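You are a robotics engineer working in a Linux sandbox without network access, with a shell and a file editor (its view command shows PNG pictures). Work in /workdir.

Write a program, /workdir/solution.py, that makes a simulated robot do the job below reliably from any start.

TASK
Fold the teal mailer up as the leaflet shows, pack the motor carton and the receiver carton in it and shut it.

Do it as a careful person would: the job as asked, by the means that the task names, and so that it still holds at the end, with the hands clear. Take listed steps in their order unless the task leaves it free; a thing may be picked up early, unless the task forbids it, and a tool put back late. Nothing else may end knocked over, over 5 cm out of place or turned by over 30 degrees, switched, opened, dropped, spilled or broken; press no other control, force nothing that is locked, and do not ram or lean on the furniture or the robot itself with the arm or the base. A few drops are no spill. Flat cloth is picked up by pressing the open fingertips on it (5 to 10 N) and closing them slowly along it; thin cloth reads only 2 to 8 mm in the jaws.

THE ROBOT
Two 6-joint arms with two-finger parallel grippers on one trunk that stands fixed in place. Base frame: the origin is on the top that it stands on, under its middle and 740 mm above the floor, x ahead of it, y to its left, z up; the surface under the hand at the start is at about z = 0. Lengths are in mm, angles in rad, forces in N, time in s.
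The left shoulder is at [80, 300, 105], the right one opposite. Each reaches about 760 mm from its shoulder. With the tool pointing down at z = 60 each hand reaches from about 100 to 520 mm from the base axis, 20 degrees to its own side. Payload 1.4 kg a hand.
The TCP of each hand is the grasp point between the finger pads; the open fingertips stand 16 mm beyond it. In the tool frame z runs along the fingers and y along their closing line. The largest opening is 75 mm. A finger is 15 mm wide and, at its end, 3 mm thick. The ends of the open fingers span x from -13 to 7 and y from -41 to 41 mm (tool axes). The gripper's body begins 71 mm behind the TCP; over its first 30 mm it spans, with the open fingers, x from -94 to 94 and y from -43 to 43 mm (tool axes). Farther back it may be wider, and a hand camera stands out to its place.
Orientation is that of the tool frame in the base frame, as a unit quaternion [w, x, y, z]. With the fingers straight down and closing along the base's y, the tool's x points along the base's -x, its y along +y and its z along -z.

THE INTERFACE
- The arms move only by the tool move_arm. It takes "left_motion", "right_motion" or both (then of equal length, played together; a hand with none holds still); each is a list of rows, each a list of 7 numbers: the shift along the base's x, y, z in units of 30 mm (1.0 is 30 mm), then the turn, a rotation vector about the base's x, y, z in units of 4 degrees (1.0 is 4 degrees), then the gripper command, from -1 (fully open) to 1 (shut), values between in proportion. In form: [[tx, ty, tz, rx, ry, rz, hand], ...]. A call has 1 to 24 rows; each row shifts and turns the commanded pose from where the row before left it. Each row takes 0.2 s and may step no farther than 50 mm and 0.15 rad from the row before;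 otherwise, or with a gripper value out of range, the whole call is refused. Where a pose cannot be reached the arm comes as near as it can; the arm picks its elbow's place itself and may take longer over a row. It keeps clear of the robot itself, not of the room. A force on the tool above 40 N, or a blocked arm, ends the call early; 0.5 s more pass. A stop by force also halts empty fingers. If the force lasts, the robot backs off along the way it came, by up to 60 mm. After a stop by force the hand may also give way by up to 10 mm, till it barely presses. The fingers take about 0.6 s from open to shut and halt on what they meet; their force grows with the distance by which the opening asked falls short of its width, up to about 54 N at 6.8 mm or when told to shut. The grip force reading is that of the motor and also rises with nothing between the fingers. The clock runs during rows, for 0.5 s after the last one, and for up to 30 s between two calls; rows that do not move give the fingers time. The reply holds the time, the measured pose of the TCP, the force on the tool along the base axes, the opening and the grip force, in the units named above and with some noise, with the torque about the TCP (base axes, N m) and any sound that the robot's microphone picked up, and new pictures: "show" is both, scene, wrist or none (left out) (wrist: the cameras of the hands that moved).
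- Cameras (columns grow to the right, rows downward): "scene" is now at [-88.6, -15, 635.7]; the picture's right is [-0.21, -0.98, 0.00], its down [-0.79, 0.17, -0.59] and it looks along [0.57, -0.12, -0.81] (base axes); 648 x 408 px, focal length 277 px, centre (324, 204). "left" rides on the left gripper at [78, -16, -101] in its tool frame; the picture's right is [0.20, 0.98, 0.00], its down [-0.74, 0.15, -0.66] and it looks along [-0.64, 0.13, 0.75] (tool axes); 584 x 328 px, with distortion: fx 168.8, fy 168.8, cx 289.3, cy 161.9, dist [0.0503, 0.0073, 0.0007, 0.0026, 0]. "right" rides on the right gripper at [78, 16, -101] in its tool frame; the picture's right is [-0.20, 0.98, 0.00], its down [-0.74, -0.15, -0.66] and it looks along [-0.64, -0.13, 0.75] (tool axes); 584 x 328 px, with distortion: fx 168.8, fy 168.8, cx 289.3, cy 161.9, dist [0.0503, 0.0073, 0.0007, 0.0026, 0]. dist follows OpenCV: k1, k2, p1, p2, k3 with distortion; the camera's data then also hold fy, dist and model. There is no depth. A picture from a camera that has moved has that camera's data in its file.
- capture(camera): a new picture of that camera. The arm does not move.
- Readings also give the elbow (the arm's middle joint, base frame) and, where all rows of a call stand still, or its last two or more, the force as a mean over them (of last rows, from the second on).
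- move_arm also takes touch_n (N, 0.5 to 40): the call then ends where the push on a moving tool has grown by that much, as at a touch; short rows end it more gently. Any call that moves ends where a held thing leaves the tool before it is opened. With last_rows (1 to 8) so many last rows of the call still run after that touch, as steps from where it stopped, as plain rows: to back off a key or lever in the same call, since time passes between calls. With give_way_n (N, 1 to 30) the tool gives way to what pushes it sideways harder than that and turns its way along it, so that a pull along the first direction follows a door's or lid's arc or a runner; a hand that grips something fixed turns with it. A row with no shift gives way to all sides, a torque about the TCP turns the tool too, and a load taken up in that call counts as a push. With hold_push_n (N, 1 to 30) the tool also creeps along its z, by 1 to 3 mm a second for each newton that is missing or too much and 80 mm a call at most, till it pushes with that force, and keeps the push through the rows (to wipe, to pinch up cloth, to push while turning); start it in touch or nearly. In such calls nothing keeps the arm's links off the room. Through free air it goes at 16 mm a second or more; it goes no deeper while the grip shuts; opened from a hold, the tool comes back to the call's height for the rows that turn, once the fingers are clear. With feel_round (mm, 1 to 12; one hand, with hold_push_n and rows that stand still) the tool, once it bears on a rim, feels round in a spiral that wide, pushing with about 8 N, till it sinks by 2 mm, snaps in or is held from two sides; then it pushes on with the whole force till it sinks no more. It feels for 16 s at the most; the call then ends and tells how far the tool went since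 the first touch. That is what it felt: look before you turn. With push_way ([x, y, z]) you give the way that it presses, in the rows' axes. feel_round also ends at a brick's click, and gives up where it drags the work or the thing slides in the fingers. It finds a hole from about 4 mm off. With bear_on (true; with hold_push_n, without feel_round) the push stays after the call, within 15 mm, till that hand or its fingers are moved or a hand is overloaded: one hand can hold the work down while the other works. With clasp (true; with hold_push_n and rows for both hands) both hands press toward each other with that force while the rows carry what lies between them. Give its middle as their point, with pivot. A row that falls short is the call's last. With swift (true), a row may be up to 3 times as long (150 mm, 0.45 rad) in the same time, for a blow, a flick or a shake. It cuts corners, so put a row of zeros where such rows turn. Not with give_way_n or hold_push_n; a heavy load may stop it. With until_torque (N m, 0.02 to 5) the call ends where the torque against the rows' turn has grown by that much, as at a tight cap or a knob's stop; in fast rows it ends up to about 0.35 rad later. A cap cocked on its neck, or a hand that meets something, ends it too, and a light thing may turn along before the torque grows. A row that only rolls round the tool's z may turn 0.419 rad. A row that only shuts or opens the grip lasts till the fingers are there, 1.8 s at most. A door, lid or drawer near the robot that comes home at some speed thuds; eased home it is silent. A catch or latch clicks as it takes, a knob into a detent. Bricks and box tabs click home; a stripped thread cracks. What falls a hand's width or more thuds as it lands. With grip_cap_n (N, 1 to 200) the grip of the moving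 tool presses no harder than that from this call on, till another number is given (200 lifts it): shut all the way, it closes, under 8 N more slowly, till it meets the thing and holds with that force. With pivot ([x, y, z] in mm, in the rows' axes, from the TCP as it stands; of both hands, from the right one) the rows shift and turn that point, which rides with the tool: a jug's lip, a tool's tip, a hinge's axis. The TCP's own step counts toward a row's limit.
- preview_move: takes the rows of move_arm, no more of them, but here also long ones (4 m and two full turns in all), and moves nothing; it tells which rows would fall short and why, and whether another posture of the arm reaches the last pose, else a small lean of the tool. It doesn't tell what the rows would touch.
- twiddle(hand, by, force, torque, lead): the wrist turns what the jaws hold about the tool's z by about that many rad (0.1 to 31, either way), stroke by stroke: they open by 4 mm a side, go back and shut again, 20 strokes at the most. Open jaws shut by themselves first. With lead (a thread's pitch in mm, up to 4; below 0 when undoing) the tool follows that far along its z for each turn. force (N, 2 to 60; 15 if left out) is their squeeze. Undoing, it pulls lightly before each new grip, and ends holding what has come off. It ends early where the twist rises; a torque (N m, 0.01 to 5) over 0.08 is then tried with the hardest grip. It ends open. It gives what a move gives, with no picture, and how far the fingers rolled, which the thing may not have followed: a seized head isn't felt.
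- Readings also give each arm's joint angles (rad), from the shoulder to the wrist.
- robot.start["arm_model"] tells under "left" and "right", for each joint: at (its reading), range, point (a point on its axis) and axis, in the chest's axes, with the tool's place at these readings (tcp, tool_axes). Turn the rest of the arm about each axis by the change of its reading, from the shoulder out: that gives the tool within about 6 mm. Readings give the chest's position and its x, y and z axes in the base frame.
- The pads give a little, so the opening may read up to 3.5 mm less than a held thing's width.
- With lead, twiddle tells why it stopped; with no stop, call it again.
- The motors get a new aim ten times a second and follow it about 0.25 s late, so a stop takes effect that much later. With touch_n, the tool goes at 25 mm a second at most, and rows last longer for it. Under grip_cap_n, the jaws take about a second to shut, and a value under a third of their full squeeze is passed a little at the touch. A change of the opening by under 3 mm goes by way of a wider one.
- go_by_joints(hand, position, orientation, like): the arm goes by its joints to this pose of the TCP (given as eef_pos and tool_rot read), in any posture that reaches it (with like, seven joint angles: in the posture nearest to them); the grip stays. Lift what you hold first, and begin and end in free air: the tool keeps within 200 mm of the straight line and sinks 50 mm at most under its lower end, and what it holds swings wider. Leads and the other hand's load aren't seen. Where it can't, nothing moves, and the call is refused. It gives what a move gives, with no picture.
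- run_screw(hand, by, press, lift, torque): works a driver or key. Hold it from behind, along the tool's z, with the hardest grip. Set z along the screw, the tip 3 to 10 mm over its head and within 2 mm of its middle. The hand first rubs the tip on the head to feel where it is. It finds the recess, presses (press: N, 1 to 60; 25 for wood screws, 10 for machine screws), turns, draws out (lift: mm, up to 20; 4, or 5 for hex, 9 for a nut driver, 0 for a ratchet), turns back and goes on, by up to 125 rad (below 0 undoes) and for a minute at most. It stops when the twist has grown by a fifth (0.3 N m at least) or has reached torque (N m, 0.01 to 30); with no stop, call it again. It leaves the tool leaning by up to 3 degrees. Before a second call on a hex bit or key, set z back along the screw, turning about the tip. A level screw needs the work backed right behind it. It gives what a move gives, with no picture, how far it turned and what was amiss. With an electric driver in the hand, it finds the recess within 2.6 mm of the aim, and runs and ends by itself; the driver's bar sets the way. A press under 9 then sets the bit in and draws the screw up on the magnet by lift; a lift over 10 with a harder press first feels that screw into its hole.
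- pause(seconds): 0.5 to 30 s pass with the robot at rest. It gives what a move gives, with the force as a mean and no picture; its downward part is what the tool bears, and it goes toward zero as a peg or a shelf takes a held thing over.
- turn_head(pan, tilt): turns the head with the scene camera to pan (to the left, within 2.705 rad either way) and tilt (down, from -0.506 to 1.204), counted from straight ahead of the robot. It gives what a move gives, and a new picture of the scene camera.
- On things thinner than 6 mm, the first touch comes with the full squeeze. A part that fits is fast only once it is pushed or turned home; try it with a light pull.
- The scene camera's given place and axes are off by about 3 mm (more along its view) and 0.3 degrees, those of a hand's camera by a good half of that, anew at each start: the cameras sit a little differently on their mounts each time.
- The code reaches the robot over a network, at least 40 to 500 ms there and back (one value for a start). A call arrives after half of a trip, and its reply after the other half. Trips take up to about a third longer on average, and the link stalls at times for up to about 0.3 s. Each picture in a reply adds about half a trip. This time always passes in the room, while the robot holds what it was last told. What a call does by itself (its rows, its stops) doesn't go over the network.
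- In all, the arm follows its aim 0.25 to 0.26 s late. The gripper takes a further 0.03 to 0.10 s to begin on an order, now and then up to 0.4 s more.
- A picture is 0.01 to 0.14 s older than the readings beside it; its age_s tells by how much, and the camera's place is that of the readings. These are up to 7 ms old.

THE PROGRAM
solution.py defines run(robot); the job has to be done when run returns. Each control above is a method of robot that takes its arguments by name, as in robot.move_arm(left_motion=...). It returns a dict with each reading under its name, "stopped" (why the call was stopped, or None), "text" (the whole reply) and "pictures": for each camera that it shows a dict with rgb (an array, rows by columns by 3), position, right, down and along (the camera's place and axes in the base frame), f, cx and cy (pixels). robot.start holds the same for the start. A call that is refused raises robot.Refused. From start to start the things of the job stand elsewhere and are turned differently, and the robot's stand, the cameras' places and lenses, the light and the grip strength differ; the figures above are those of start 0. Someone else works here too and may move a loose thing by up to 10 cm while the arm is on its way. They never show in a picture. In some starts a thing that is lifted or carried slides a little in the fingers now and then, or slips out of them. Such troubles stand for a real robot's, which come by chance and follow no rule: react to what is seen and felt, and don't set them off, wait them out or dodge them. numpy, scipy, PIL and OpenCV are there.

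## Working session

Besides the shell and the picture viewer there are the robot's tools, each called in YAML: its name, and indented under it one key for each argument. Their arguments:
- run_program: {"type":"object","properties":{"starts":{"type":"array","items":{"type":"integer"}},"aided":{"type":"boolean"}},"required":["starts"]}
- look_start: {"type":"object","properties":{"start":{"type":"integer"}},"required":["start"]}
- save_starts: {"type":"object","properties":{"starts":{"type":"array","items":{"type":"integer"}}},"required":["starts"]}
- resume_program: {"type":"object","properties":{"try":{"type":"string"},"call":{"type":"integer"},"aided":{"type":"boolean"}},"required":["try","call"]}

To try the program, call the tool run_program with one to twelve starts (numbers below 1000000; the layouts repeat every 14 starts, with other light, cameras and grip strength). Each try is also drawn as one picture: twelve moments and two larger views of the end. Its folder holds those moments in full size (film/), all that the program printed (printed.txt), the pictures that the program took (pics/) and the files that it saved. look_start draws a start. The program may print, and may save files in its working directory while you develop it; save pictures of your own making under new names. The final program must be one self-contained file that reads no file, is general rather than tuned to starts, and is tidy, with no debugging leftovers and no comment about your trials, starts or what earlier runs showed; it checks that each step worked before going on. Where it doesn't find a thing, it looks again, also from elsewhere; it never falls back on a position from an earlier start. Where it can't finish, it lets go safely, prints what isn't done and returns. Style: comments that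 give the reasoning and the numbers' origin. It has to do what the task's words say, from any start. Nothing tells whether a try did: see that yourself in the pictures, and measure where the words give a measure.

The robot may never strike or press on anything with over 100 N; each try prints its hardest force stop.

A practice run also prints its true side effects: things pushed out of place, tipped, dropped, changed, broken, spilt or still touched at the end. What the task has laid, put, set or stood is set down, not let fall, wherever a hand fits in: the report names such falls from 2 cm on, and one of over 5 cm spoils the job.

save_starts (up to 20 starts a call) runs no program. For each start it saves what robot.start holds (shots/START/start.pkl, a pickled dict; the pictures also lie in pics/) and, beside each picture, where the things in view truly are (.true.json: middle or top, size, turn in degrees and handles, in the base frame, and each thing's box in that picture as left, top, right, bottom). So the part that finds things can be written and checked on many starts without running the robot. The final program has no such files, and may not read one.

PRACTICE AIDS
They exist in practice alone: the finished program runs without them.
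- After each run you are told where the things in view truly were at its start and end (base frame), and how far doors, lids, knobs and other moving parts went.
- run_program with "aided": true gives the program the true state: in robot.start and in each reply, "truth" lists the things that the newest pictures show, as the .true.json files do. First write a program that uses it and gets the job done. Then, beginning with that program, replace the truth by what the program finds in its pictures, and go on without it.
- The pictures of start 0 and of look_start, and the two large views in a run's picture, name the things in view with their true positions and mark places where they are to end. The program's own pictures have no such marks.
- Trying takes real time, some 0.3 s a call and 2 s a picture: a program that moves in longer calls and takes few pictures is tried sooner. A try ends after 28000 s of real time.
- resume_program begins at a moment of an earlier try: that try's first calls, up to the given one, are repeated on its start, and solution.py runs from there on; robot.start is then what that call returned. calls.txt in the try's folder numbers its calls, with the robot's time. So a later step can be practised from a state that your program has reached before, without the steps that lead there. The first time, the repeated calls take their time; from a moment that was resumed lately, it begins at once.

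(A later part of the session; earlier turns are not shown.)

```bash
cd /workdir; sed -n 300,600p src/f_fold.py
```

```text
        H.go({o: [held, self.on_front(g, upright, 0, force=12)], h: raised(14)}, step=12, rest=1)
        H.go({h: [raised(a, 1) for a in np.linspace(14, 94, 9)]}, step=18, rest=1)

    def raise_sprung_side(self, h):
        """A side that has sprung open is taken between the open fingers, the lower one under it."""
        H, f, start = self.hands, self.frame(h), min(self.eyes[f"{h} outer"], 85) - 10

        def at(a, out=0):
            return f.way(fold((SIDE_U, 138, -2), outer=a) + [0, out, 0], (180, 55, SIDE_PITCH), OPEN, finger=(0, 1, -1))

        H.go({h: [at(start, 75), at(start)]}, step=20)
        H.go({h: [at(a) for a in np.linspace(start, 92, 6)]}, step=12, rest=1)

    def side_wall(self, h):
        """Raises the outer wall, rolls the inner one over the ears and presses its tabs home."""
        self.hold_front(OTHER[h], STATION[h])
        H, again = self.hands, h in self.rolled
        if self.eyes["back"] < 83 and self.eyes[f"{h} outer"] < 70:
            self.right_back_wall(h)
        self.raise_sprung_side(h) if again else self.raise_side(h)
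        self.look({f"{h} outer": 90}, ())
        if self.eyes[f"{h} outer"] < 70:
            raise Setback(f"the {h} outer wall has not come up")
        f, clicks = self.frame(h), H.clicks

        def rolled(a, width=None, load=1):
            """One finger turns the inner wall by a, while the other backs the outer wall. The first
            slides away from the creases as it goes: under that pull the narrow top folds first."""
            inner, r = max(a - 90, min(a / 2, 7)), np.interp(a, [5, 60, 120, 155], [24, 30, 41, 48])
            tip = fold((SIDE_U, 151 + r, -0.5), inner=inner, top=a - inner, outer=90)
            roll = np.interp(a, [30, 45, 70, 90, 120, 150, 170], [60, 56, 42, 33, 20, 7, 3])
            if width is None:
                width = min(OPEN, (85.5 - tip[1]) / cosd(roll)) if a > 45 else OPEN
            force = load * spin(top=a, outer=90) @ [0, 1.5, 120 / (r + 7)]
            return f.way(tip, (180, roll, SIDE_PITCH), width, np.minimum(force, 0), finger=(0, -1, 1))

        if not again:
            H.go({h: [rolled(5, width, 0) for width in np.linspace(0, OPEN, 11)]}, step=12)
            H.go({h: [rolled(a) for a in (15, 30, 45)]}, step=6, rest=1)
        self.rolled.add(h)
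        # The halts give the top's crease time to take its set.
        for angles in ((60, 72), (84, 96), (108, 120), (130, 140), (150, 155)):
            H.go({h: [rolled(a) for a in angles]}, step=6, rest=1)
        self.seat(h, clicks)

    def seat(self, h, clicks):
        """The fingers pinch the double wall to its finished thickness of 10 mm, which brings the
        tabs over their slots, and slide down it, which pulls the tabs in. The slots leave about a
        millimetre of play, so several openings are tried. Tabs that stay in their slots without a
        click are pressed home from above."""
        H, f = self.hands, self.frame(h)
        at = lambda z, width, force=0: f.way((SIDE_U, 80, z), (180, 3, SIDE_PITCH), width, (0, 0, -force))
        for width, force in ((9.1, 8), (10.1, 8), (8.7, 13), (9.7, 10), (10.4, 8)):
            if H.clicks == clicks:
                H.go({h: at(21, width)}, step=3, rest=2)
                H.go({h: [at(19, width, 6), at(8, width, force)]}, step=2.5, rest=2)
                H.go({h: Way(force=(0, 0, 0))}, rest=1)
            if H.clicks == clicks:
                H.go({h: [Way(width=15), at(24, 15)]}, step=8)
        v = f.local(H.tip(h))[1]
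        H.go({h: [Way(width=30), Way(width=30), f.way((SIDE_U - 15, v + 3, 80), (180, 6, SIDE_PITCH), 30)]}, step=20, rest=1)
        shut = {f"{h} {name}": 90 for name in ("outer", "top", "inner", "front ear", "back ear")}
        for spot in (0, -20, 15):
            if H.clicks == clicks:
                self.look(shut, ())
                if self.eyes[f"{h} outer"] < 80:
                    break
                top = lambda z, force=0: self.frame(h).way((spot, 79, z), (180, 10, SIDE_PITCH), 0, (0, 0, -force))
                H.go({h: [top(80), top(80), top(66)]}, step=10)
                H.go({h: [top(62, 8), top(62, 18)]}, step=3, rest=3)
                H.go({h: [top(64), top(80)]}, step=10)
        self.park(h)
        if H.clicks > clicks:
            self.eyes.locked |= set(shut)
        self.look(shut)

    def fold_tray(self):
        """Steps 2 to 5 of the leaflet. The limits are the angles from which the next step can go on."""
        eyes = self.eyes
        self.until("folding the front wall", lambda: eyes["front"] > 70, self.front_wall)
        eyes.travel["front"] = (70, 92)
        self.until("folding the back wall", lambda: eyes["back"] > 81.5, self.back_wall)
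        self.clear_bench()
        for h in ("right", "left"):
            self.until(f"folding the {h} back ear", lambda: eyes[f"{h} back ear"] > 65, lambda n: self.back_ear(h))
            self.until(f"folding the {h} front ear", lambda: eyes[f"{h} front ear"] > 65, lambda n: self.front_ear(h))
        for h in ("left", "right"):
            self.until(f"folding the {h} side", lambda: f"{h} inner" in eyes.locked, lambda n: self.side_wall(h))
        self.bring_to(LID_STATION)

    def bring_to(self, place):
        """Leaves the tray standing free at a place."""
        def attempt(n):
            if not self.is_at(place, 5, 3):
                self.carry(self.holding[0], place) if self.holding else self.hold_front("left", place)
            self.let_go()

        # The ears in the side walls now leave the front and back walls a few degrees of play.
        self.eyes.travel.update(front=(81, 92), back=(81, 92))
        self.until("moving the tray", lambda: self.is_at(place, 18, 9) and not self.holding, attempt)

    def tuck_flap(self, attempt):
        """The left hand pinches the lid below the crease. The right one twists the flap over, and
        then presses it further with one finger."""
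        H, f, g = self.hands, self.frame("right"), self.frame("left")
        lid = dict(lid=self.eyes["lid"], back=self.eyes["back"])
        aside = lambda way, shift: moved(way, f.axes @ shift)

        def on_lid(width, out=0):
            return g.way(fold((158 + out * sind(24), 60 + out * cosd(24), CARD / 2), **lid), spin(**lid) @ side_on(24), width)

        def on_flap(a, width, out=0):
            return f.way(fold((237.5 + out * sind(55), 12 + out * cosd(55), CARD / 2), tuck=a, **lid),
                         spin(tuck=a, **lid) @ side_on(55), width)

        def over_flap(a, out=0, force=2):
            off = 1.5 + 3 * max(cosd(a), 0)
            tip = (203.5 + 44 * cosd(a) + off * sind(a) + out, 12 + out, 1.5 + 44 * sind(a) - off * cosd(a))
            push = force * np.interp(a, [48, 88], [0, 1]) * np.array([-max(cosd(a), 0), 0, -sind(a)])
            return f.way(fold(tip, **lid), spin(**lid) @ side_on(55), 60, push, finger=(-1, 0, 0))

        H.go({"left": [on_lid(55, 90), on_lid(55)]}, step=25)
        H.go({"left": on_lid(0)}, rest=2)
        start = self.eyes["tuck"]
        H.go({"right": [aside(on_flap(start, 50), shift) for shift in ([0, 150, -50], [0, 90, -10], [0, 50, 0], [0, 0, 0])]}, step=25)
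        H.go({"right": on_flap(start, 0)}, rest=2)
        H.go({"right": [on_flap(a, 0) for a in np.linspace(start, 94, 10)[1:]]}, step=20, rest=1)
        H.go({"right": [on_flap(a, 0) for a in np.linspace(94, 48, 5)[1:]] + [on_flap(48, 30)] * 2 + [on_flap(48, 30, 40)]}, step=20)
        H.go({"right": [over_flap(48, 25), over_flap(40)]}, step=20)
        H.go({"right": [over_flap(a) for a in np.linspace(48, 90, 6)]}, step=15, rest=1)
        H.go({"right": [over_flap(a) for a in np.linspace(90, 110 + 8 * attempt, 4)]}, step=8, rest=1)
        H.go({"right": [over_flap(a, force=0) for a in np.linspace(95, 55, 4)]
              + [over_flap(55, 15, 0), aside(over_flap(55, 15, 0), [0, 90, 0])]}, step=15)
        H.go({"left": [on_lid(55)] * 3 + [on_lid(55, 90)]}, step=25)
        self.park()
        self.look({"tuck": 57})

    def wing(self, h, attempt):
        """One finger turns the wing in while the other backs the lid, and both pinch it nearly flat.
        It then stays at just over 90 degrees; under 85 it would land on the side wall."""
        self.hold_front(OTHER[h], WING_STATION[h])
        H, f, start = self.hands, self.frame(h), self.eyes["back"] + 0.4 * self.eyes["lid"] - 12

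        def at(a, back=90, out=0, width=None):
            off = 1.5 + 3 * max(cosd(a), 0)
            depth, force = 40 * sind(a) - off * cosd(a), 0
            if width is None:
                width = 60 if a < 100 else min(60, depth + np.interp(a, [100, 130], [12, 1.5]))
                force = 2.4 * (back > 80)
            tip = (154, 71.4 + 40 * cosd(a) + off * sind(a) + out, 1.5 + depth + np.interp(a, [0, 30, 90, 130], [0, 8, 5, 0]))
            return f.way(fold(tip, back=back), spin(back=90) @ side_on(24), width,
                         (-force * max(cosd(a), 0), -force * sind(a), 0), finger=(-1, 0, 0))

        H.go({h: [at(0, start, 60), at(0, start)]}, step=25)
        H.go({h: [at(0, back) for back in np.linspace(start, 90, 4)] + [at(a) for a in np.linspace(0, 100, 9)]}, step=12, rest=1)
        H.go({h: [at(a) for a in np.linspace(100, 171 + 2 * attempt, 8)]}, step=8, rest=5 + 5 * attempt)
        H.go({h: [at(a, width=72) for a in np.linspace(145, 85, 4)] + [at(85, out=70, width=72)]}, step=15)
        self.park(h)
        self.look({f"{h} wing": 90})

    def press_side(self, h, force):
        """Holds the tray down by the top of a side wall. Gives the way back."""
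        H, f = self.hands, self.frame(h)
        at = lambda z, out=0, force=0: f.way((5, 78 + out, z), (180, 30, 15), 0, (0, 0, -force))
        H.go({h: [at(85, 50), at(78, 9), at(69)]}, step=15, rest=1)
        H.go({h: [at(62), at(62), at(62, 0, force)]}, step=3, rest=1)
        return [at(64), at(78, 9), at(85, 50)]

    def lean_front(self):
        """Leans the front wall out as far as its ears allow, which leaves the tuck flap 8 mm more
        room. The right hand presses on its side wall, or the tray would tip instead."""
        self.hold_front("left", WING_STATION["right"])
        H, g, away = self.hands, self.holding[1], self.press_side("right", 8)
        H.go({"left": self.on_front(g, 79, 0, force=4)}, step=2, rest=3)
        H.go({"left": self.on_front(g, 82, 0)})
        H.go({"right": away}, step=15)
        self.park("right")
        self.holding, self.eyes.state["front"] = ("left", g, 82), 82
        self.let_go()

    def ajar(self):
        """How far the lid has come down from upright."""
        return self.eyes["lid"] + self.eyes["back"] - 90

    def reopen(self, attempt):
        """A lid that has sprung back stays too low for its flap to be bent in past the front wall.
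        The side of the shut fingers pushes on the flap's edge and takes the lid back past upright."""
        H, f, start, end = self.hands, self.frame("right"), self.ajar(), -30 - 8 * attempt

        def at(lid, before=0):
            edge = fold((259, 10, CARD / 2), tuck=self.eyes["tuck"], lid=lid, back=90)
            return f.way(edge + [-4 - before, 0, -14], (90, np.interp(lid, [-30, 45], [8, -20]), 20), 0)

        away = self.press_side("left", 16)
        H.go({"right": [moved(at(start, 22), f.axes @ [0, 90, 30]), at(start, 22)]}, step=25)
        H.go({"right": [at(lid) for lid in np.linspace(start, end, 9)]}, step=8, rest=5)
        H.go({"right": [at(lid) for lid in np.linspace(end, 15, 5)] + [at(15, 25), moved(at(15, 25), f.axes @ [0, 120, 0])]}, step=15)
        H.go({"left": away}, step=15)
        self.park()
        self.look({"lid": 0})

    def shut(self, attempt):
        """One finger lies on the tuck flap and one behind the lid. The flap is kept bent far enough
        to pass inside the front wall while the lid comes down; then the lid is pressed home."""
        self.eyes.travel.update(lid=(-15, 95), tuck=(30, 95))
        H, f, flap, back = self.hands, self.frame("right"), min(self.eyes["tuck"], 75), self.eyes["back"]
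        ajar = self.ajar() if attempt else 0        # where an earlier attempt has left the lid
        # The finger lies r from the flap's crease. The flap's edge clears the front wall if it is
        # bent by 98 degrees or more, and the soft wrist loses about 10 of `bent`. The hand lags
        # behind the lid so that its body clears the flap.
        v, r, bent, lag, lift = 4, 26 if attempt else 38, 116, 20, 2
        normal = lambda a: np.array([-sind(a), 0, cosd(a)])

        def on_flap(a, lid=0, lean=0, behind=0, up=0, load=0.7):
            """The flap at a and the lid at `lid`; the hand leans forward by `lean`, and the rear
            finger stays `behind` the lid. The forces are those that the two creases take."""
            lid, lean = max(lid, ajar), lean + max(0, ajar - lid)
            angles = dict(lid=lid, back=np.interp(a, [flap + 10, 95], [back, 91]))
            tip = fold((203.5 + r, v, -1.5 * max(cosd(a + lid - lean), 0)), tuck=a, **angles)
            R, (along, _, across) = spin(back=90 + lean), spin(**angles).T
            width = (tip - fold((150, 0, 0), **angles)) @ across / (R[:, 2] @ across)
            lever = (tip - width * R[:, 2] - fold((110, v, 0), **angles)) @ along
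            on_tuck = 160 * np.interp(a, [flap, bent], [0.15, 1]) / r
            on_lid = max(0, 170 * min(1, lid / 15) - on_tuck * (r + 93.5 * cosd(a))) / lever * (behind == 0)
            force = load * (on_lid * normal(lid + 90) + on_tuck * normal(lid + a + 90))
            return f.way(tip + (up + lift) * UP, R @ side_on(50), min(OPEN, width + behind), np.minimum(force, [0, 99, 99]),
                         finger=R[:, 2])

        # How far from the lid's hinge the rear finger lies when the front one leaves the flap.
        reach = 93.5 - r * sind(bent - 90 + lag) / cosd(lag)

        def on_lid(lid, lean, width, force=3, up=0):
            return f.way(fold((110 + reach, v, 0), lid=lid, back=91) + (up + lift) * UP, spin(back=90 + lean) @ side_on(50),
                         width, (0, 0, -force), finger=(1, 0, 1))

        if ajar < 60:
            start = on_flap(flap, behind=18, up=30, load=0)
            H.go({"right": [moved(start, f.axes @ [0, out, up]) for out, up in ((150, -30), (90, 0), (0, 0))]}, step=25)
            H.go({"right": [on_flap(a, np.interp(a, [flap, 85], [0, 4]), np.interp(a, [70, 95], [0, 5 - lag]),
                                    np.interp(a, [flap, 100], [18, 12])) for a in np.linspace(flap, 94, 6)]}, step=8, rest=1)
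            H.go({"right": [on_flap(96, 5, 5 - lag, 5), on_flap(bent - 8, 7, 7 - lag)]}, step=4, rest=1)
            for a, lids, step in ((bent - 8, (10, 16, 22), 10), (bent - 8, (28, 33, 38), 10), (bent, (46, 50, 54), 8), (bent, (58, 63), 8)):
                H.go({"right": [on_flap(a, lid, lid - lag) for lid in lids]}, step=step, rest=1)
            H.go({"right": [on_lid(64, 33, 45), on_lid(64, 26, 50), on_lid(65, 20, 55), on_lid(67, 15, 60)]}, step=10, rest=1)
        else:
            H.go({"right": on_lid(67, 15, 60, 0, 30)})
        H.go({"right": [on_lid(lid, 12, 60) for lid in (72, 78, 84, 90)] + [on_lid(90, 12, 60, 10)]}, step=5, rest=2)
        # The front finger then squeezes the front wall against the flap, which holds by friction.
        H.go({"right": [on_lid(90, 12, width, 10) for width in np.linspace(56, 95.5 - reach, 8)]}, step=5, rest=2)
        H.go({"right": [on_lid(90, 12, 96.5 - reach, 6)] + [on_lid(90, 12, 100.5 - reach, *eased) for eased in ((6, 0), (0, 0), (0, 30))]}, step=6)
        H.go({"right": on_lid(90, 0, 60, 0, 100)})
        self.park()
        self.look({"lid": 90, "tuck": 90, "back": 90, "front": 90})

    def close_lid(self):
        """Steps 6 and 7 of the leaflet. The lid stays down only if its flap is inside the front wall."""
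        eyes = self.eyes

        def attempt(n):
            if self.ajar() < 60:        # a lid that springs back freely stays at 45 to 50 degrees
                self.until("opening the lid again", lambda: self.ajar() < 12, self.reopen)
                for h in HANDS:
                    self.until(f"folding the {h} wing", lambda: eyes[f"{h} wing"] > 84, lambda n: self.wing(h, n))
                self.lean_front()
            self.shut(n)

        self.bring_to(LID_STATION)
        self.until("folding the tuck flap", lambda: eyes["tuck"] > 45, self.tuck_flap)
        self.until("shutting the lid", lambda: self.ajar() > 85, attempt)
```

```bash
cd /workdir; ls runs | tail -40; cat dev/lg.sh; cat dev/b.sh; cat dev/n1.py; cat dev/r3.py; cat dev/off.py
```

```text
073_start115
073_start116
073_start117
073_start118
073_start119
073_start120
073_start121
073_start122
073_start123
073_start124
073_start125
074_start124
075_start119
076_start119
077_start119
078_start124
079_start124
080_start2000
080_start2001
080_start2002
080_start2003
080_start2004
080_start2005
080_start2006
080_start2007
080_start2008
080_start2009
080_start2010
080_start2011
081_start119
082_start119
082_start120
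083_start114
083_start119
083_start123
083_start124
083_start2001
083_start2002
083_start2005
083_start2006
#!/bin/bash
# lg.sh run start from-pattern [max]
sed -n "/$3/,\$p" /workdir/runs/$1_start$2/log.txt | grep -v '^  File\|^    [a-z~^]\|Traceback\|^ *[~^]\+$' | cut -c1-${W:-190} | head -${4:-60}
#!/bin/bash
cd /workdir/dev; cat ../src/[a-g]_*.py kit.py "$@" > /workdir/solution.py; python3 -m py_compile /workdir/solution.py; date
def run(robot):
    J=begin(robot,Folder); PEEK.update(('lean_front','shut')); steps(J)
def anch(s,r,h): log('   anchor',h,s.robot.n,shift_between(s.command[h],s.read_pose(h))*[1,1,1,57,57,57],s.width(h))
after(Hands,'anchor',anch)
def run(robot):
    J=begin(robot,Folder); PEEK.update(('reopen','shut','seat','draw_in')); steps(J)
import pickle,glob,re,sys,numpy as np
np.set_printoptions(precision=1,suppress=True,linewidth=200)
for d in sorted(glob.glob(f'/workdir/runs/{sys.argv[1]}_*')):
    T=open(d+'/log.txt').read()
    ev=[(int(m[1]),m[2][0]) for m in re.finditer(r'#(\d+) TEXT.*stopped in row \d+ \((\w+)',T)]
    P={'left':[],'right':[]}
    for p in sorted(glob.glob(d+'/look*.pkl')):
        L=pickle.load(open(p,'rb')); n=L['n']
        for h,s in(('left',1),('right',-1)):
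            x=np.array(L['r'][h+'_eef_pos'])
            if n>30 and L['r'][h+'_width']<1 and np.linalg.norm(x-[212,-20+s*243,124])<28: P[h].append((n,x))
    out=[]
    for h in P:
        first=min([n for n,_ in ev],default=999); base=np.median([x for n,x in P[h] if n<first],0); cuts=[n for n,_ in ev]+[999]
        for a,b in zip(cuts,cuts[1:]):
            X=[x-base for n,x in P[h] if a<n<b]
            if X: out.append(f'{h[0]}{a}:{np.median(X,0)}')
    print(d[-4:],ev,*out,'anchors',T.count('anchor'))
```

```bash
cd /workdir; cat dev/kit.py 2>/dev/null | head -150; ls -la dev/devkit.py dev/kit.py
```

```text
import inspect, pickle, time, os, traceback, builtins
np.set_printoptions(precision=1,suppress=True,linewidth=200)
LOG=[None]; VERB=[1]; CK={}
def log(*a):
    if LOG[0] is None: LOG[0]=open('log.txt','w')
    builtins.print(*a,file=LOG[0],flush=True)
def print(*a): builtins.print(*a); log('PRINT',*a)
def short(n):
    n=n[12:]
    for a,b in(('inner wall','inner'),('outer wall','outer'),('wall top','top'),('lid wing','wing'),('tuck flap','tuck'),(' wall','')): n=n.replace(a,b)
    return n
class Spy:
    def __init__(s,robot): s.r=robot; s.start=robot.start; s.Refused=robot.Refused; s.n=0; s.truth={}; s.t0=time.time(); s.all=dict(robot.start); s.note(robot.start)
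    def note(s,r):
        for t in r.get('truth',[]): s.truth[t['name']]=dict(t,n=s.n)
    def __getattr__(s,k):
        f=getattr(s.r,k)
        def g(**a):
            r=f(**a); s.n+=1; s.note(r); s.t=r.get('t',s.t); s.all={**s.all,**r}
            ex=[l for l in r['text'].split('\n') if l and not any(k in l.split(':')[0] for k in('left_','right_','chest','head pan','allow a turn','pictures','taken','truth','so far')) and not l.startswith('t:')]
            if ex: log(f'  #{s.n} TEXT',[l[:260] for l in ex])
            if r.get('pictures'): pickle.dump(dict(r={k:v for k,v in s.all.items() if k!='arm_model'},truth=s.truth,n=s.n),open(f'look{s.n:03d}.pkl','wb'),protocol=4)
            return r
        return g
    def place(s):
        m=s.truth.get('teal mailer'); return np.array([*m['centre'][:2],wrap(m['yaw']+90)]) if m else np.zeros(3)
    def angles(s,back=0): return {short(n):t['now'] for n,t in sorted(s.truth.items()) if 'now' in t and n.startswith('teal') and t['n']>=s.n-back}
def force(self, h):
    """The force that the fingertips exert, from how far the joints lag behind their command."""
    arm, q = self.arm[h], self.fine_joints(h)
    lag = self.model[h].solve(*self.command[h], q)[0] - q - self.heading[h] * FRICTION_LAG
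    doubt = STIFFNESS * FRICTION_LAG
    return np.linalg.lstsq(arm.levers(q) / doubt[:, None], STIFFNESS * lag / doubt, rcond=None)[0]
Hands.force=force
def after(cls,name,fn):
    old=getattr(cls,name)
    def new(s,*a,**k):
        r=old(s,*a,**k); fn(s,r,*a,**k); return r
    setattr(cls,name,new)
def before(cls,name,fn):
    old=getattr(cls,name)
    def new(s,*a,**k):
        fn(s,*a,**k); return old(s,*a,**k)
    setattr(cls,name,new)
def unreach(s,r,p,R,q,margin=None):
    if margin and r[1]>6 and JOB[0] and getattr(s,'un',None)!=JOB[0].hands.robot.n:
        s.un=JOB[0].hands.robot.n; log('  UNREACH',p,round(r[1],1),np.round(r[0],2).tolist())
after(Arm,'solve',unreach)
def elbow(s,rows,options):
    if 'left' in rows[0]:
        a=s.arm['left']; q=s.joints('left'); ey=0
        for r in rows[::2]:
            g=r['left'][1]; q=a.solve(g.tip-TIP*g.R[:,2],g.R,q)[0]; ey=max(ey,a.chain(q)[2][2][1])
        if ey>350: log('  ELBOW',round(ey))
before(Hands,'send',elbow)
def went(s,r,moves,*a,**k):
    if VERB[0]>1:
        for h in moves:
            f=Frame(JOB[0].eyes.place(),h); t=s.tip(h)
            log(f" #{s.robot.n} t{s.reading['t']:.0f}",h[0],f.local(t),'err',f.axes.T@(t-s.goal[h].tip),'F',(f.axes.T@s.force(h)).round(),'w',s.width(h))
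after(Hands,'go',went)
PEEK=set()
def peek(s,r,moves,*a,**k):
    f=[f for f in inspect.stack()[2:5] if f.function not in('new','go')][0]
    if f.function in PEEK and k.get('rest'):
        R=s.robot; R.capture(camera='scene'); A=R.angles(); old=s.__dict__.setdefault('old',{}); ch={n:a for n,a in A.items() if abs(a-old.get(n,0))>3}; old.update(ch); h=list(moves)[-1]; F=Frame(R.place()+JOB[0].eyes.state['d0'],h)
        log(f"   peek#{R.n} {f.function}:{f.lineno}",R.place(),R.truth['teal mailer']['tilt'],h[0],F.local(s.tip(h)).round(),'F',(F.axes.T@s.force(h)).round(),'w',s.width(h),' '.join(f'{sh(n)}={a:.0f}' for n,a in ch.items())+cartons(R))
after(Hands,'go',peek)
FINE=set()
def fine(old):
    def go(s,moves,step=35,rest=0,**k):
        f=inspect.stack()[1]
        if f.function in FINE and len(moves)==1:
            (h,w),=moves.items(); w=w if isinstance(w,list) else [w]; R=s.robot
            for i in range(0,len(w),2):
                old(s,{h:w[i:i+2]},step,0,**k); R.capture(camera='scene'); A=R.angles(); o=s.__dict__.setdefault('old',{}); ch={n:a for n,a in A.items() if abs(a-o.get(n,0))>2}; o.update(ch); F=Frame(R.place()+JOB[0].eyes.state['d0'],h)
                log(f"   fine#{R.n} {f.function}:{f.lineno}",R.place(),h[0],F.local(s.tip(h)).round(),'goal',F.local(s.goal[h].tip).round(),'w',s.width(h),' '.join(f'{sh(n)}={a:.0f}' for n,a in ch.items()))
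        else: old(s,moves,step=step,rest=rest,**k)
    return go
Hands.go=fine(Hands.go)
HELP=[False]
def sh(n): return n.replace('left ','L').replace('right ','R').replace('front ear','fe').replace('back ear','be')
def told(s,r,*a,**k):
    R=s.hands.robot; A=R.angles(len(a)); old=s.__dict__.setdefault('old',{}); d=s.place()-R.place(); d[2]=wrap(d[2]); d=d-s.state.get('d0',0)
    ch={n:a for n,a in A.items() if n in s.state and (abs(a-old.get(n,(0,0))[0])>3 or abs(s[n]-a-old.get(n,(0,0))[1])>3)}; old.update({n:(a,s[n]-a) for n,a in ch.items()})
    fr=[f.function for f in inspect.stack()[2:6] if f.function not in('look','new','<lambda>')][0]
    log(f"#{R.n} t{R.t:.0f} {fr}",R.place().round(),'err',d,'tilt',R.truth.get('teal mailer',{}).get('tilt'),' '.join(f"{sh(n)}={a:.0f}({s[n]-a:+.0f})" for n,a in ch.items())+cartons(R))
    s.__dict__.setdefault('hist',{})[R.n]=(s.__dict__.get('prior'),dict(s.state),set(s.locked),len(a)+1,fr); pickle.dump((s.hands.robot.start['arm_model'],s.hist),open('states.pkl','wb'))
    if 'd0' in s.state and A:
        bad={n:a for n,a in A.items() if n in s.state and n not in s.locked and abs(s[n]-a)>(20 if n.split()[-1] in('ear','top','inner') else 10 if n.split()[-1] in('wing','tuck','outer') else 6)}
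        if np.hypot(*d[:2])>4 or abs(d[2])>3: bad.update(zip(('x','y','yaw'),R.place()+s.state['d0']))
        if bad: log('   OVERRIDE' if HELP[0] else '   WRONG',*map(sh,bad)); HELP[0] and s.state.update(bad)
def prior(s,*a): s.prior=dict(s.state)
before(Eyes,'look',prior)
after(Eyes,'find_blank',told)
after(Eyes,'look',told)
def cal(s,r,views):
    told(s,r); d=s.place()-s.hands.robot.place(); d[2]=0; s.state['d0']=d; log('CAL',r,*[arm_errors(s.state,h) for h in HANDS],*[np.array([s[c,k] for k in range(6)]) for c in('scene',)+HANDS])
after(Eyes,'calibrate',cal)
def cart(s,r,name,*a):
    R=s.hands.robot; t=R.truth.get(name+' carton')
    log(f'#{R.n} t{R.t:.0f} CARTON',name,t and (t['centre'],t['yaw'],t['tilt']),a[-1], None if r is None or not t else np.array([r['x']-t['centre'][0],r['y']-t['centre'][1],wrap(2*(r['yaw']-t['yaw']))/2]))
after(Eyes,'find_carton',cart); after(Eyes,'check_carton',cart)
JOB=[None]
def keep(s,what,*a,**k):
    H=s.hands; R=H.robot; log(f'== #{R.n} t{H.reading["t"]:.0f} real {time.time()-R.t0:.0f}',what)
    g=lambda w:(w.tip,w.R,w.width,w.force)
    CK.setdefault(R.n,pickle.dumps(dict(command=H.command,heading=H.heading,goal={h:g(w) for h,w in H.goal.items()},truth=R.truth,
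        reading={k:v for k,v in H.reading.items() if k!='pictures'},state=s.eyes.state,locked=s.eyes.locked,job={k:v for k,v in s.__dict__.items() if k not in('hands','eyes','holding')},holding=s.holding and (s.holding[0],(*s.holding[1].origin[:2],s.holding[1].yaw),s.holding[2]))))
    pickle.dump(CK,open('ck.pkl','wb'))
before(Worker,'until',keep)
def locate(robot):
    import glob
    for p in sorted(glob.glob('/workdir/runs/*/ck.pkl'))[::-1]:
        try: K=pickle.load(open(p,'rb'))
        except Exception: continue
        for n,c in K.items():
            r=pickle.loads(c)['reading']
            if abs(r['t']-robot.start['t'])<1.5 and all(np.abs(np.array(r[k])-robot.start[k]).max()<1 for k in('left_eef_pos','right_eef_pos') if k in robot.start) and n>3 and p.split('/')[-2].split('_')[1] in STARTS.get(round(robot.start['t']),p): return p.split('/')[-2],n
STARTS={}
def begin(robot,cls,resume=None):
    R=Spy(robot); R.t=0
    if resume is None and robot.start.get('t',0)>1: resume=locate(robot); log('RESUME',resume,sorted(robot.start))
    if resume:
        CK.update({n:c for n,c in pickle.load(open(f'/workdir/runs/{resume[0]}/ck.pkl','rb')).items() if n<=resume[1]}); c=pickle.loads(CK[resume[1]])
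        for k,v in c['reading'].items(): robot.start.setdefault(k,v)
        robot.start['arm_model']=c['reading']['arm_model']
    J=JOB[0]=cls(R); H=J.hands
    if resume:
        R.n=resume[1]; R.truth=c['truth']; H.command=c['command']; H.heading=c['heading']; H.goal={h:Way(*w) for h,w in c['goal'].items()}; J.eyes.state=c['state']; J.eyes.locked=c['locked']; J.__dict__.update(c['job']); k=c['holding']; J.holding=k and (k[0],Frame(k[1],k[0]),k[2])
        for h in HANDS: H.arm[h]=H.model[h].corrected(arm_errors(c['state'],h))
    return J
def guarded(f):
    try: f()
    except Exception: log(traceback.format_exc()); builtins.print(traceback.format_exc()[-300:])
    log('END real',round(time.time()-JOB[0].hands.robot.t0))
def steps(J,first=0,last=5):
    def f():
        for step in (J.wake,J.clear_bench,J.fold_tray,J.pack_all,J.close_lid)[first:last]: step()
        builtins.print('DONE')
    guarded(f)
def cartons(R):
    p=R.place(); F=Frame(p,'left'); out=''
    for n in CARTONS:
        t=R.truth.get(n+' carton')
        if t and np.hypot(*(np.array(t['centre'][:2])-p[:2]))<80: u,v,z=F.local(np.array(t['centre'])); out+=f" {n[0].upper()}({u:.0f},{v:.0f},{z:.0f},{wrap(2*(t['yaw']-p[2]))/2:.0f})"
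    return out
-rw-r--r-- 1 agent agent 4580 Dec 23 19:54 dev/devkit.py
-rw-r--r-- 1 agent agent 9517 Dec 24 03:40 dev/kit.py
```

```bash
cd /workdir; for s in 114 119 123 124 2001 2005 2006; do echo "--- $s"; W=200 dev/lg.sh 083 $s 'packing the motor' 22 | grep -v CARTON | cut -c1-170 | head -14; done
```

```text
--- 114
== #243 t524 real 852 packing the motor carton
#268 t568 pack [241.  -5.  -1.] err [-1.1  0.9  0.7] tilt 0 
#283 t586 leave_tray [237.  -8.   2.] err [-0.2  0.  -0.1] tilt 0  M(2,-26,13,-2)
== #284 t586 real 912 packing the receiver carton
  ELBOW 350
#293 t600 pack [237.  -8.   2.] err [-0.4 -1.   0.1] tilt 0  M(2,-26,13,-2)
#308 t617 leave_tray [235.  -5.   0.] err [-0.1  0.8  0.4] tilt 0  M(4,-33,13,1) R(0,28,12,1)
== #309 t617 real 947 making room for the wings
   peek#314 draw_in:1153 [235.  -5.   0.] 0 r [-5. 35. 25.] F [ 1. -1. -5.] w 0.0  M(4,-33,13,1) R(0,28,11,1)
   peek#316 draw_in:1154 [236.  -4.   0.] 0 r [-7. 33. 25.] F [ 2. -3. -7.] w 0.0  M(4,-33,13,1) R(-1,28,11,1)
#322 t632 leave_tray [236.  -3.   0.] err [-0.5 -0.3  0.2] tilt 0  M(4,-34,13,1) R(-1,27,12,1)
== #323 t632 real 964 making room for the wings
== #324 t632 real 964 moving the tray
== #324 t632 real 964 folding the tuck flap
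--- 119
== #243 t496 real 859 packing the motor carton
#253 t514 pack [238.  -9.   0.] err [-0.2  0.  -0.2] tilt 0 
#268 t530 leave_tray [235. -16.   3.] err [-0.3 -0.1 -0.5] tilt 0  M(-2,-26,13,-3)
== #269 t530 real 896 packing the receiver carton
#278 t544 pack [235. -16.   3.] err [-0.6 -0.9 -0.4] tilt 0  M(-2,-26,13,-3)
#293 t561 leave_tray [232. -11.   0.] err [ 0.3 -0.1  0. ] tilt 0  M(1,-37,13,5) R(0,24,12,2)
== #294 t561 real 932 making room for the wings
   peek#299 draw_in:1153 [232. -11.   0.] 0 r [-6. 40. 25.] F [ 2. -1. -5.] w 0.0  M(1,-37,13,5) R(0,24,11,2)
   peek#301 draw_in:1154 [235.   0.   0.] 0 r [-7. 38. 26.] F [ 1. -2. -5.] w 0.0  M(0,-37,13,4) R(0,24,11,1)
#307 t575 leave_tray [235.   0.   0.] err [-0.2  0.1 -0.6] tilt 0  M(0,-37,13,4) R(0,24,12,1)
   peek#312 draw_in:1153 [235.   0.   0.] 0 r [-7. 38. 25.] F [ 2. -1. -5.] w 0.0  M(0,-37,13,4) R(0,24,11,1)
   peek#314 draw_in:1154 [237.   5.   0.] 0 r [-8. 38. 26.] F [ 1. -3. -5.] w 0.0  M(0,-37,13,4) R(-1,24,11,1)
#320 t589 leave_tray [237.   5.   0.] err [-0.4 -0.1 -0.5] tilt 0  M(0,-37,13,4) R(-1,24,12,1)
   peek#325 draw_in:1153 [237.   5.   0.] 0 r [-7. 40. 25.] F [ 2. -1. -5.] w 0.0  M(0,-37,13,4) R(-1,24,11,1)
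--- 123
== #232 t505 real 891 packing the motor carton
#256 t548 pack [240.  -8.   0.] err [-0.2  1.2 -0.2] tilt 0 
#271 t566 leave_tray [237. -14.   2.] err [ 0.3  0.5 -0.5] tilt 0  M(3,-25,13,-2)
== #272 t566 real 952 packing the receiver carton
#281 t580 pack [237. -14.   2.] err [ 0.5 -0.7 -0.7] tilt 0  M(3,-25,13,-2)
#296 t598 leave_tray [235.  -7.  -1.] err [0.5 0.  0.4] tilt 0  M(8,-36,13,3) R(3,22,12,3)
== #297 t598 real 989 making room for the wings
   peek#302 draw_in:1153 [235.  -7.  -1.] 0 r [-2. 37. 24.] F [ 1. -0. -3.] w 0.0  M(8,-36,13,3) R(3,22,11,3)
   peek#304 draw_in:1154 [237.  -1.   0.] 0 r [-5. 35. 25.] F [ 1. -2. -3.] w 0.0  M(6,-36,13,2) R(3,22,11,2)
#310 t613 leave_tray [237.  -1.   0.] err [-0.5  0.2 -0.5] tilt 0  M(6,-36,13,2) R(3,22,12,2)
   peek#315 draw_in:1153 [237.  -1.   0.] 0 r [-4. 38. 24.] F [ 0. -1. -2.] w 0.0  M(6,-36,13,2) R(3,22,11,2)
   peek#317 draw_in:1154 [239.   6.  -1.] 0 r [-4. 36. 25.] F [ 0. -2. -3.] w 0.0  M(8,-35,13,3) R(3,23,11,3)
#323 t628 leave_tray [239.   6.  -1.] err [0.3 0.8 0.4] tilt 0  M(8,-35,13,3) R(3,23,12,3)
   peek#328 draw_in:1153 [239.   6.  -1.] 0 r [-2. 38. 25.] F [ 0. -1. -3.] w 0.0  M(8,-35,13,3) R(3,23,11,3)
--- 124
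== #232 t562 real 894 packing the motor carton
#256 t610 pack [240.  -8.   0.] err [-0.3  0.9 -0.2] tilt 0 
#271 t631 leave_tray [237. -10.   2.] err [ 0.4 -0.5 -0.4] tilt 0  M(0,-27,13,-1)
== #272 t631 real 960 packing the receiver carton
#281 t648 pack [237. -10.   2.] err [-0.1 -1.5 -0.5] tilt 0  M(0,-27,13,-1)
#296 t669 leave_tray [235.  -8.   0.] err [-0.   0.1 -0.4] tilt 0  M(2,-34,13,2) R(-1,25,12,1)
== #297 t669 real 996 making room for the wings
   peek#302 draw_in:1153 [235.  -8.   0.] 0 r [-5. 34. 25.] F [ 1. -0. -5.] w 0.0  M(2,-34,13,2) R(-1,25,11,1)
   peek#304 draw_in:1154 [236.  -5.   0.] 0 r [-5. 34. 25.] F [ 1. -2. -6.] w 0.0  M(2,-35,13,2) R(-1,25,11,1)
#310 t688 leave_tray [236.  -5.   0.] err [ 0.  -0.3 -0.4] tilt 0  M(2,-35,13,2) R(-1,25,12,1)
   peek#315 draw_in:1153 [236.  -5.   0.] 0 r [-4. 38. 24.] F [ 1. -1. -4.] w 0.0  M(2,-35,13,2) R(-1,25,11,1)
   peek#317 draw_in:1154 [240.   5.  -1.] 0 r [-4. 37. 25.] F [ 0. -2. -4.] w 0.0  M(3,-35,13,3) R(-1,24,11,2)
#323 t706 leave_tray [240.   5.  -1.] err [ 0.3 -0.7  0.4] tilt 0  M(3,-35,13,3) R(-1,24,12,2)
   peek#328 draw_in:1153 [240.   5.  -1.] 0 r [-3. 37. 24.] F [ 1. -0. -4.] w 0.0  M(3,-35,13,3) R(-1,24,11,2)
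--- 2001
== #231 t506 real 852 packing the motor carton
#255 t550 pack [241.  -7.   0.] err [-1.2 -0.3 -0.6] tilt 0 
#270 t568 leave_tray [237.  -9.   2.] err [-0.1 -0.3  0.4] tilt 0  M(4,-29,13,-2)
== #271 t568 real 913 packing the receiver carton
  ELBOW 351
#280 t583 pack [237.  -9.   2.] err [-0.6 -1.   0.4] tilt 0  M(4,-29,13,-2)
#295 t601 leave_tray [236.  -5.   1.] err [-0.8 -0.6 -0.1] tilt 0  M(5,-36,13,4) R(1,28,12,1)
== #296 t601 real 948 making room for the wings
   peek#301 draw_in:1153 [236.  -5.   1.] 0 r [-5. 37. 24.] F [ 1. -1. -4.] w 0.0  M(5,-36,13,4) R(1,28,11,1)
   peek#303 draw_in:1154 [240.   1.  -1.] 0 r [-6. 35. 24.] F [ 0. -2. -3.] w 0.0  M(6,-36,13,4) R(2,28,11,1)
#309 t617 leave_tray [240.   1.  -1.] err [-0.6 -0.8  0. ] tilt 0  M(6,-36,13,4) R(2,28,12,1)
== #310 t617 real 965 making room for the wings
== #311 t617 real 966 moving the tray
== #311 t617 real 966 folding the tuck flap
--- 2005
== #232 t537 real 917 packing the motor carton
#256 t584 pack [238.  -8.   0.] err [-0.1  0.6  0.6] tilt 0 
#271 t605 leave_tray [235. -12.   3.] err [-0.6  0.4  0.1] tilt 0  M(-1,-27,13,-2)
== #272 t605 real 982 packing the receiver carton
#281 t622 pack [235. -12.   3.] err [-0.4 -0.1  0.2] tilt 0  M(-1,-27,13,-2)
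#296 t643 leave_tray [232.  -7.   0.] err [0.  0.7 0.1] tilt 0  M(3,-36,13,1) R(1,26,12,3)
== #297 t643 real 1020 making room for the wings
   peek#302 draw_in:1153 [232.  -6.   0.] 0 r [-5. 38. 25.] F [ 1. -0. -6.] w 0.0  M(3,-37,13,1) R(1,25,11,3)
   peek#304 draw_in:1154 [233.  -5.   0.] 0 r [-6. 36. 25.] F [ 1. -3. -5.] w 0.0  M(3,-36,13,1) R(1,26,11,3)
#310 t662 leave_tray [233.  -4.   0.] err [-0.1  0.1  0.1] tilt 0  M(3,-36,13,1) R(2,25,12,3)
   peek#315 draw_in:1153 [233.  -4.   0.] 0 r [-5. 37. 25.] F [ 1. -0. -5.] w 0.0  M(3,-36,13,1) R(2,25,11,3)
   peek#317 draw_in:1154 [233.  -4.   0.] 0 r [-6. 35. 25.] F [ 2. -3. -6.] w 0.0  M(3,-36,13,1) R(2,25,11,3)
#323 t680 leave_tray [233.  -4.   0.] err [-0.1  0.2  0.1] tilt 0  M(3,-36,13,1) R(2,25,12,3)
   peek#328 draw_in:1153 [233.  -4.   0.] 0 r [-5. 38. 25.] F [ 1. -1. -6.] w 0.0  M(3,-36,13,1) R(2,25,11,3)
--- 2006
== #224 t490 real 828 packing the motor carton
#248 t535 pack [240. -10.  -2.] err [-0.5  0.9  0.1] tilt 0 
#263 t554 leave_tray [237. -12.   0.] err [ 1.   0.6 -0.2] tilt 0  M(1,-27,13,-1)
== #264 t554 real 889 packing the receiver carton
  ELBOW 352
  ELBOW 351
  ELBOW 366
#273 t569 pack [237. -12.   0.] err [0.1 0.  0.2] tilt 0  M(1,-27,13,-1)
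  ELBOW 357
#288 t588 leave_tray [235.  -4.  -3.] err [0.3 0.6 0.4] tilt 0  M(7,-42,13,9) R(1,24,12,4)
== #289 t588 real 926 making room for the wings
   peek#294 draw_in:1153 [235.  -4.  -3.] 0 r [-4. 41. 25.] F [ 1. -0. -5.] w 0.0  M(7,-42,13,9) R(1,24,11,4)
   peek#296 draw_in:1154 [239.   7.  -3.] 0 r [-4. 39. 26.] F [ 1. -2. -6.] w 0.0  M(7,-42,13,9) R(1,24,11,4)
#302 t605 leave_tray [239.   7.  -3.] err [0.4 0.7 0.3] tilt 0 lid=1(+3) M(7,-42,13,9) R(1,24,12,4)
```

```bash
cd /workdir; W=190 dev/lg.sh 083 2002 '== #16' 45; python3 dev/off.py 083
```

```text
t114 [(185, 'l'), (224, 'r')] l185:[ 0.  -2.9  1.7] l224:[ 1.4 -0.7  1.4] r185:[0.2 1.5 0. ] r224:[ 0.1  0.2 -0.3] anchors 4
t119 [] anchors 0
t123 [] anchors 0
t124 [(176, 'l'), (213, 'r'), (373, 'l'), (394, 'r')] l176:[-1.1 -0.9 -1.5] l213:[0.6 0.4 1.7] l373:[-0.3  0.5 -0.5] l394:[ 0.1 -0.4  0.7] r176:[ 0.5 -0.5  2.8] r213:[ 0.3 -0.9  2.2] r373:[1.6 1.6 1.4] r394:[ 2.1 -0.4  0.6] anchors 8
2001 [(210, 'r'), (335, 'l')] l210:[1.6 0.  2.2] l335:[1.8 1.2 1.7] r210:[1.2 0.  0.3] r335:[ 0.9  0.2 -0.7] anchors 4
2002 [(175, 'l'), (246, 'r')] l175:[ 6.1  1.3 -0.6] l246:[ 2.   1.7 -1. ] r175:[-1.3  1.1  0. ] r246:[-0.6  0.6  0.2] anchors 4
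2005 [] anchors 0
2006 [] anchors 0
```

```bash
cd /workdir; cat dev/v.sh; cat dev/g4.py | head -60; sed -n 1,40p dev/j1.py; grep -n "def body" -A28 src/b_sight.py; grep -n "^POST" -A6 src/b_sight.py
```

```text
#!/bin/bash
cd /workdir/dev; f=$1; shift; cat ../src/[a-g]_*.py vkit.py $f > ../tmp/v_$f; python3 ../tmp/v_$f "$@"
exec(open('/workdir/dev/g3.py').read().split('for h,place,k in')[0])
def go(moves,step=35,rest=0,**k):
    for h,w in moves.items():
        w=w if isinstance(w,list) else [w]; out=[]
        for x in w:
            x=x.after(H.goal[h]); H.goal[h]=x; q,m=H.arm[h].solve(x.tip-TIP*x.R[:,2],x.R,H.arm[h].usual); B[h]=body(H.arm[h],q,x.width)
            hh=min(cdist(a,b).min()-ra-rb for a,ra in B['left'].values() for b,rb in B['right'].values()) if len(B)>1 else 0
            C=cloud(); g=min((round(cdist(np.vstack([line(p[i-1],p[i],6) for i in range(len(p))]),c).min()-rr),str(nm),n) for nm,(p,rr) in B[h].items() for n,c in C.items())
            out.append((round(J.room(h,[x])),round(hh),g[0]))
        print(h,out)
B={}; H.go=go; J.look=lambda *a,**k:None
H.joints=lambda h:H.arm[h].usual
for place in ((242,-20,-10),(236,-14,-16),(255,-22,-5)):
    print(place); setup(place,left_wing=93,right_wing=93,lid=46,tuck=68); J.park(); J.reopen(0)
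setup(LID_STATION,tuck=0); J.park(); J.draw_in('motor',-44); J.draw_in('receiver',40)
import pickle,sys,numpy as np
from kin import *
np.set_printoptions(precision=2,suppress=True,linewidth=200)
am,hist=pickle.load(open(sys.argv[1],'rb'))
for h in('right','left'):
    K=Kin(am[h]); D=[];T=[];qp=None
    for e in hist:
        r=e['r']
        if not e['a'] or h+'_motion' not in e['a']: continue
        q=np.array(r[h+'_joint angles'])[IDX]; 
        qm,_=K.ik(np.array(r[h+'_eef_pos']),quat2R(r[h+'_tool_rot']),q)
        qc,_=K.ik(*e['cmd'][h],q)
        p,R,P,A=K.fk(q,True); F=np.array(r.get(h+'_mean force',r[h+'_contact_force'])); M=np.array(r[h+'_moment'])
        tau=np.array([A[i]@(np.cross(p-P[i],F)/1000+M) for i in range(6)])
        print(h[0],e['n'],'moved',np.degrees(qm-qp) if qp is not None else '','lag',np.degrees(qc-qm),'tau',-tau); qp=qm
        D.append(qc-qm);T.append(-tau)
    D=np.array(D);T=np.array(T)
    for i in range(6): print(i,np.polyfit(D[:,i],T[:,i],1),np.corrcoef(D[:,i],T[:,i])[0,1].round(2))
129:def body(arm, q, width):
130-    """The parts of an arm as measured in pictures: name -> (points, radius round them)."""
131-    p, R, points, axes = arm.chain(q)
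132-    tool = lambda local: p + np.asarray(local, float) @ R.T
133-    side = np.sign(points[0][1])
134-    parts = {
135-        "column": (line(points[0] * [1, 1, 0] + [0, 0, 25], points[1] + [0, 0, 25], 4), 48),
136-        "upper arm": (line(points[1], points[2], 8), 35),
137-        "elbow": (points[2] + line(-20 * axes[2], 20 * axes[2]) + [0, 0, 20], 58),
138-        "forearm": (line(points[2] + [0, 0, 45], points[3], 8), 33),
139-        "wrist": (np.array([points[3] - 30 * axes[3], points[3] + 30 * axes[3],
140-                            points[4] + 45 * unit(points[4] - points[5])]), 38),
141-        "neck": (tool(line([-44, 0, -95], [-44, 0, -190], 4)), 31),
142-        "rail": (tool([(x, y, -74) for x in (-84, -40, 4) for y in (-36, 0, 36)]), 11),
143-        "stalk": (tool(line([-20, 0, -119], [85, -16 * side, -114], 5)), 8),
144-        "camera": (tool([[87, -17 * side, -111]]), 23),
145-    }
146-    for s in (1, -1):
147-        y = s * width / 2
148-        parts["finger", s] = (tool([(0, y, 12), (3, y + 8 * s, -62), (-84, y + 8 * s, -62), (-82, y + 8 * s, -46)]), 6)
149-    return parts
150-
151-
152-# The head's post rises from a round foot at the origin and leans back.
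153-POST = {"foot": (np.array([[0.0, 0, 20]]), 50), "post": (line([0, 0, 60], [-80, 0, 420], 12), 27)}
154-
155-
156-# --------------------------------------------------------------------------- seeing
157-
153:POST = {"foot": (np.array([[0.0, 0, 20]]), 50), "post": (line([0, 0, 60], [-80, 0, 420], 12), 27)}
154-
155-
156-# --------------------------------------------------------------------------- seeing
157-
158-class View:
159-    """A picture redrawn for an ideal camera in the same place. A plan is redrawn as looking
```

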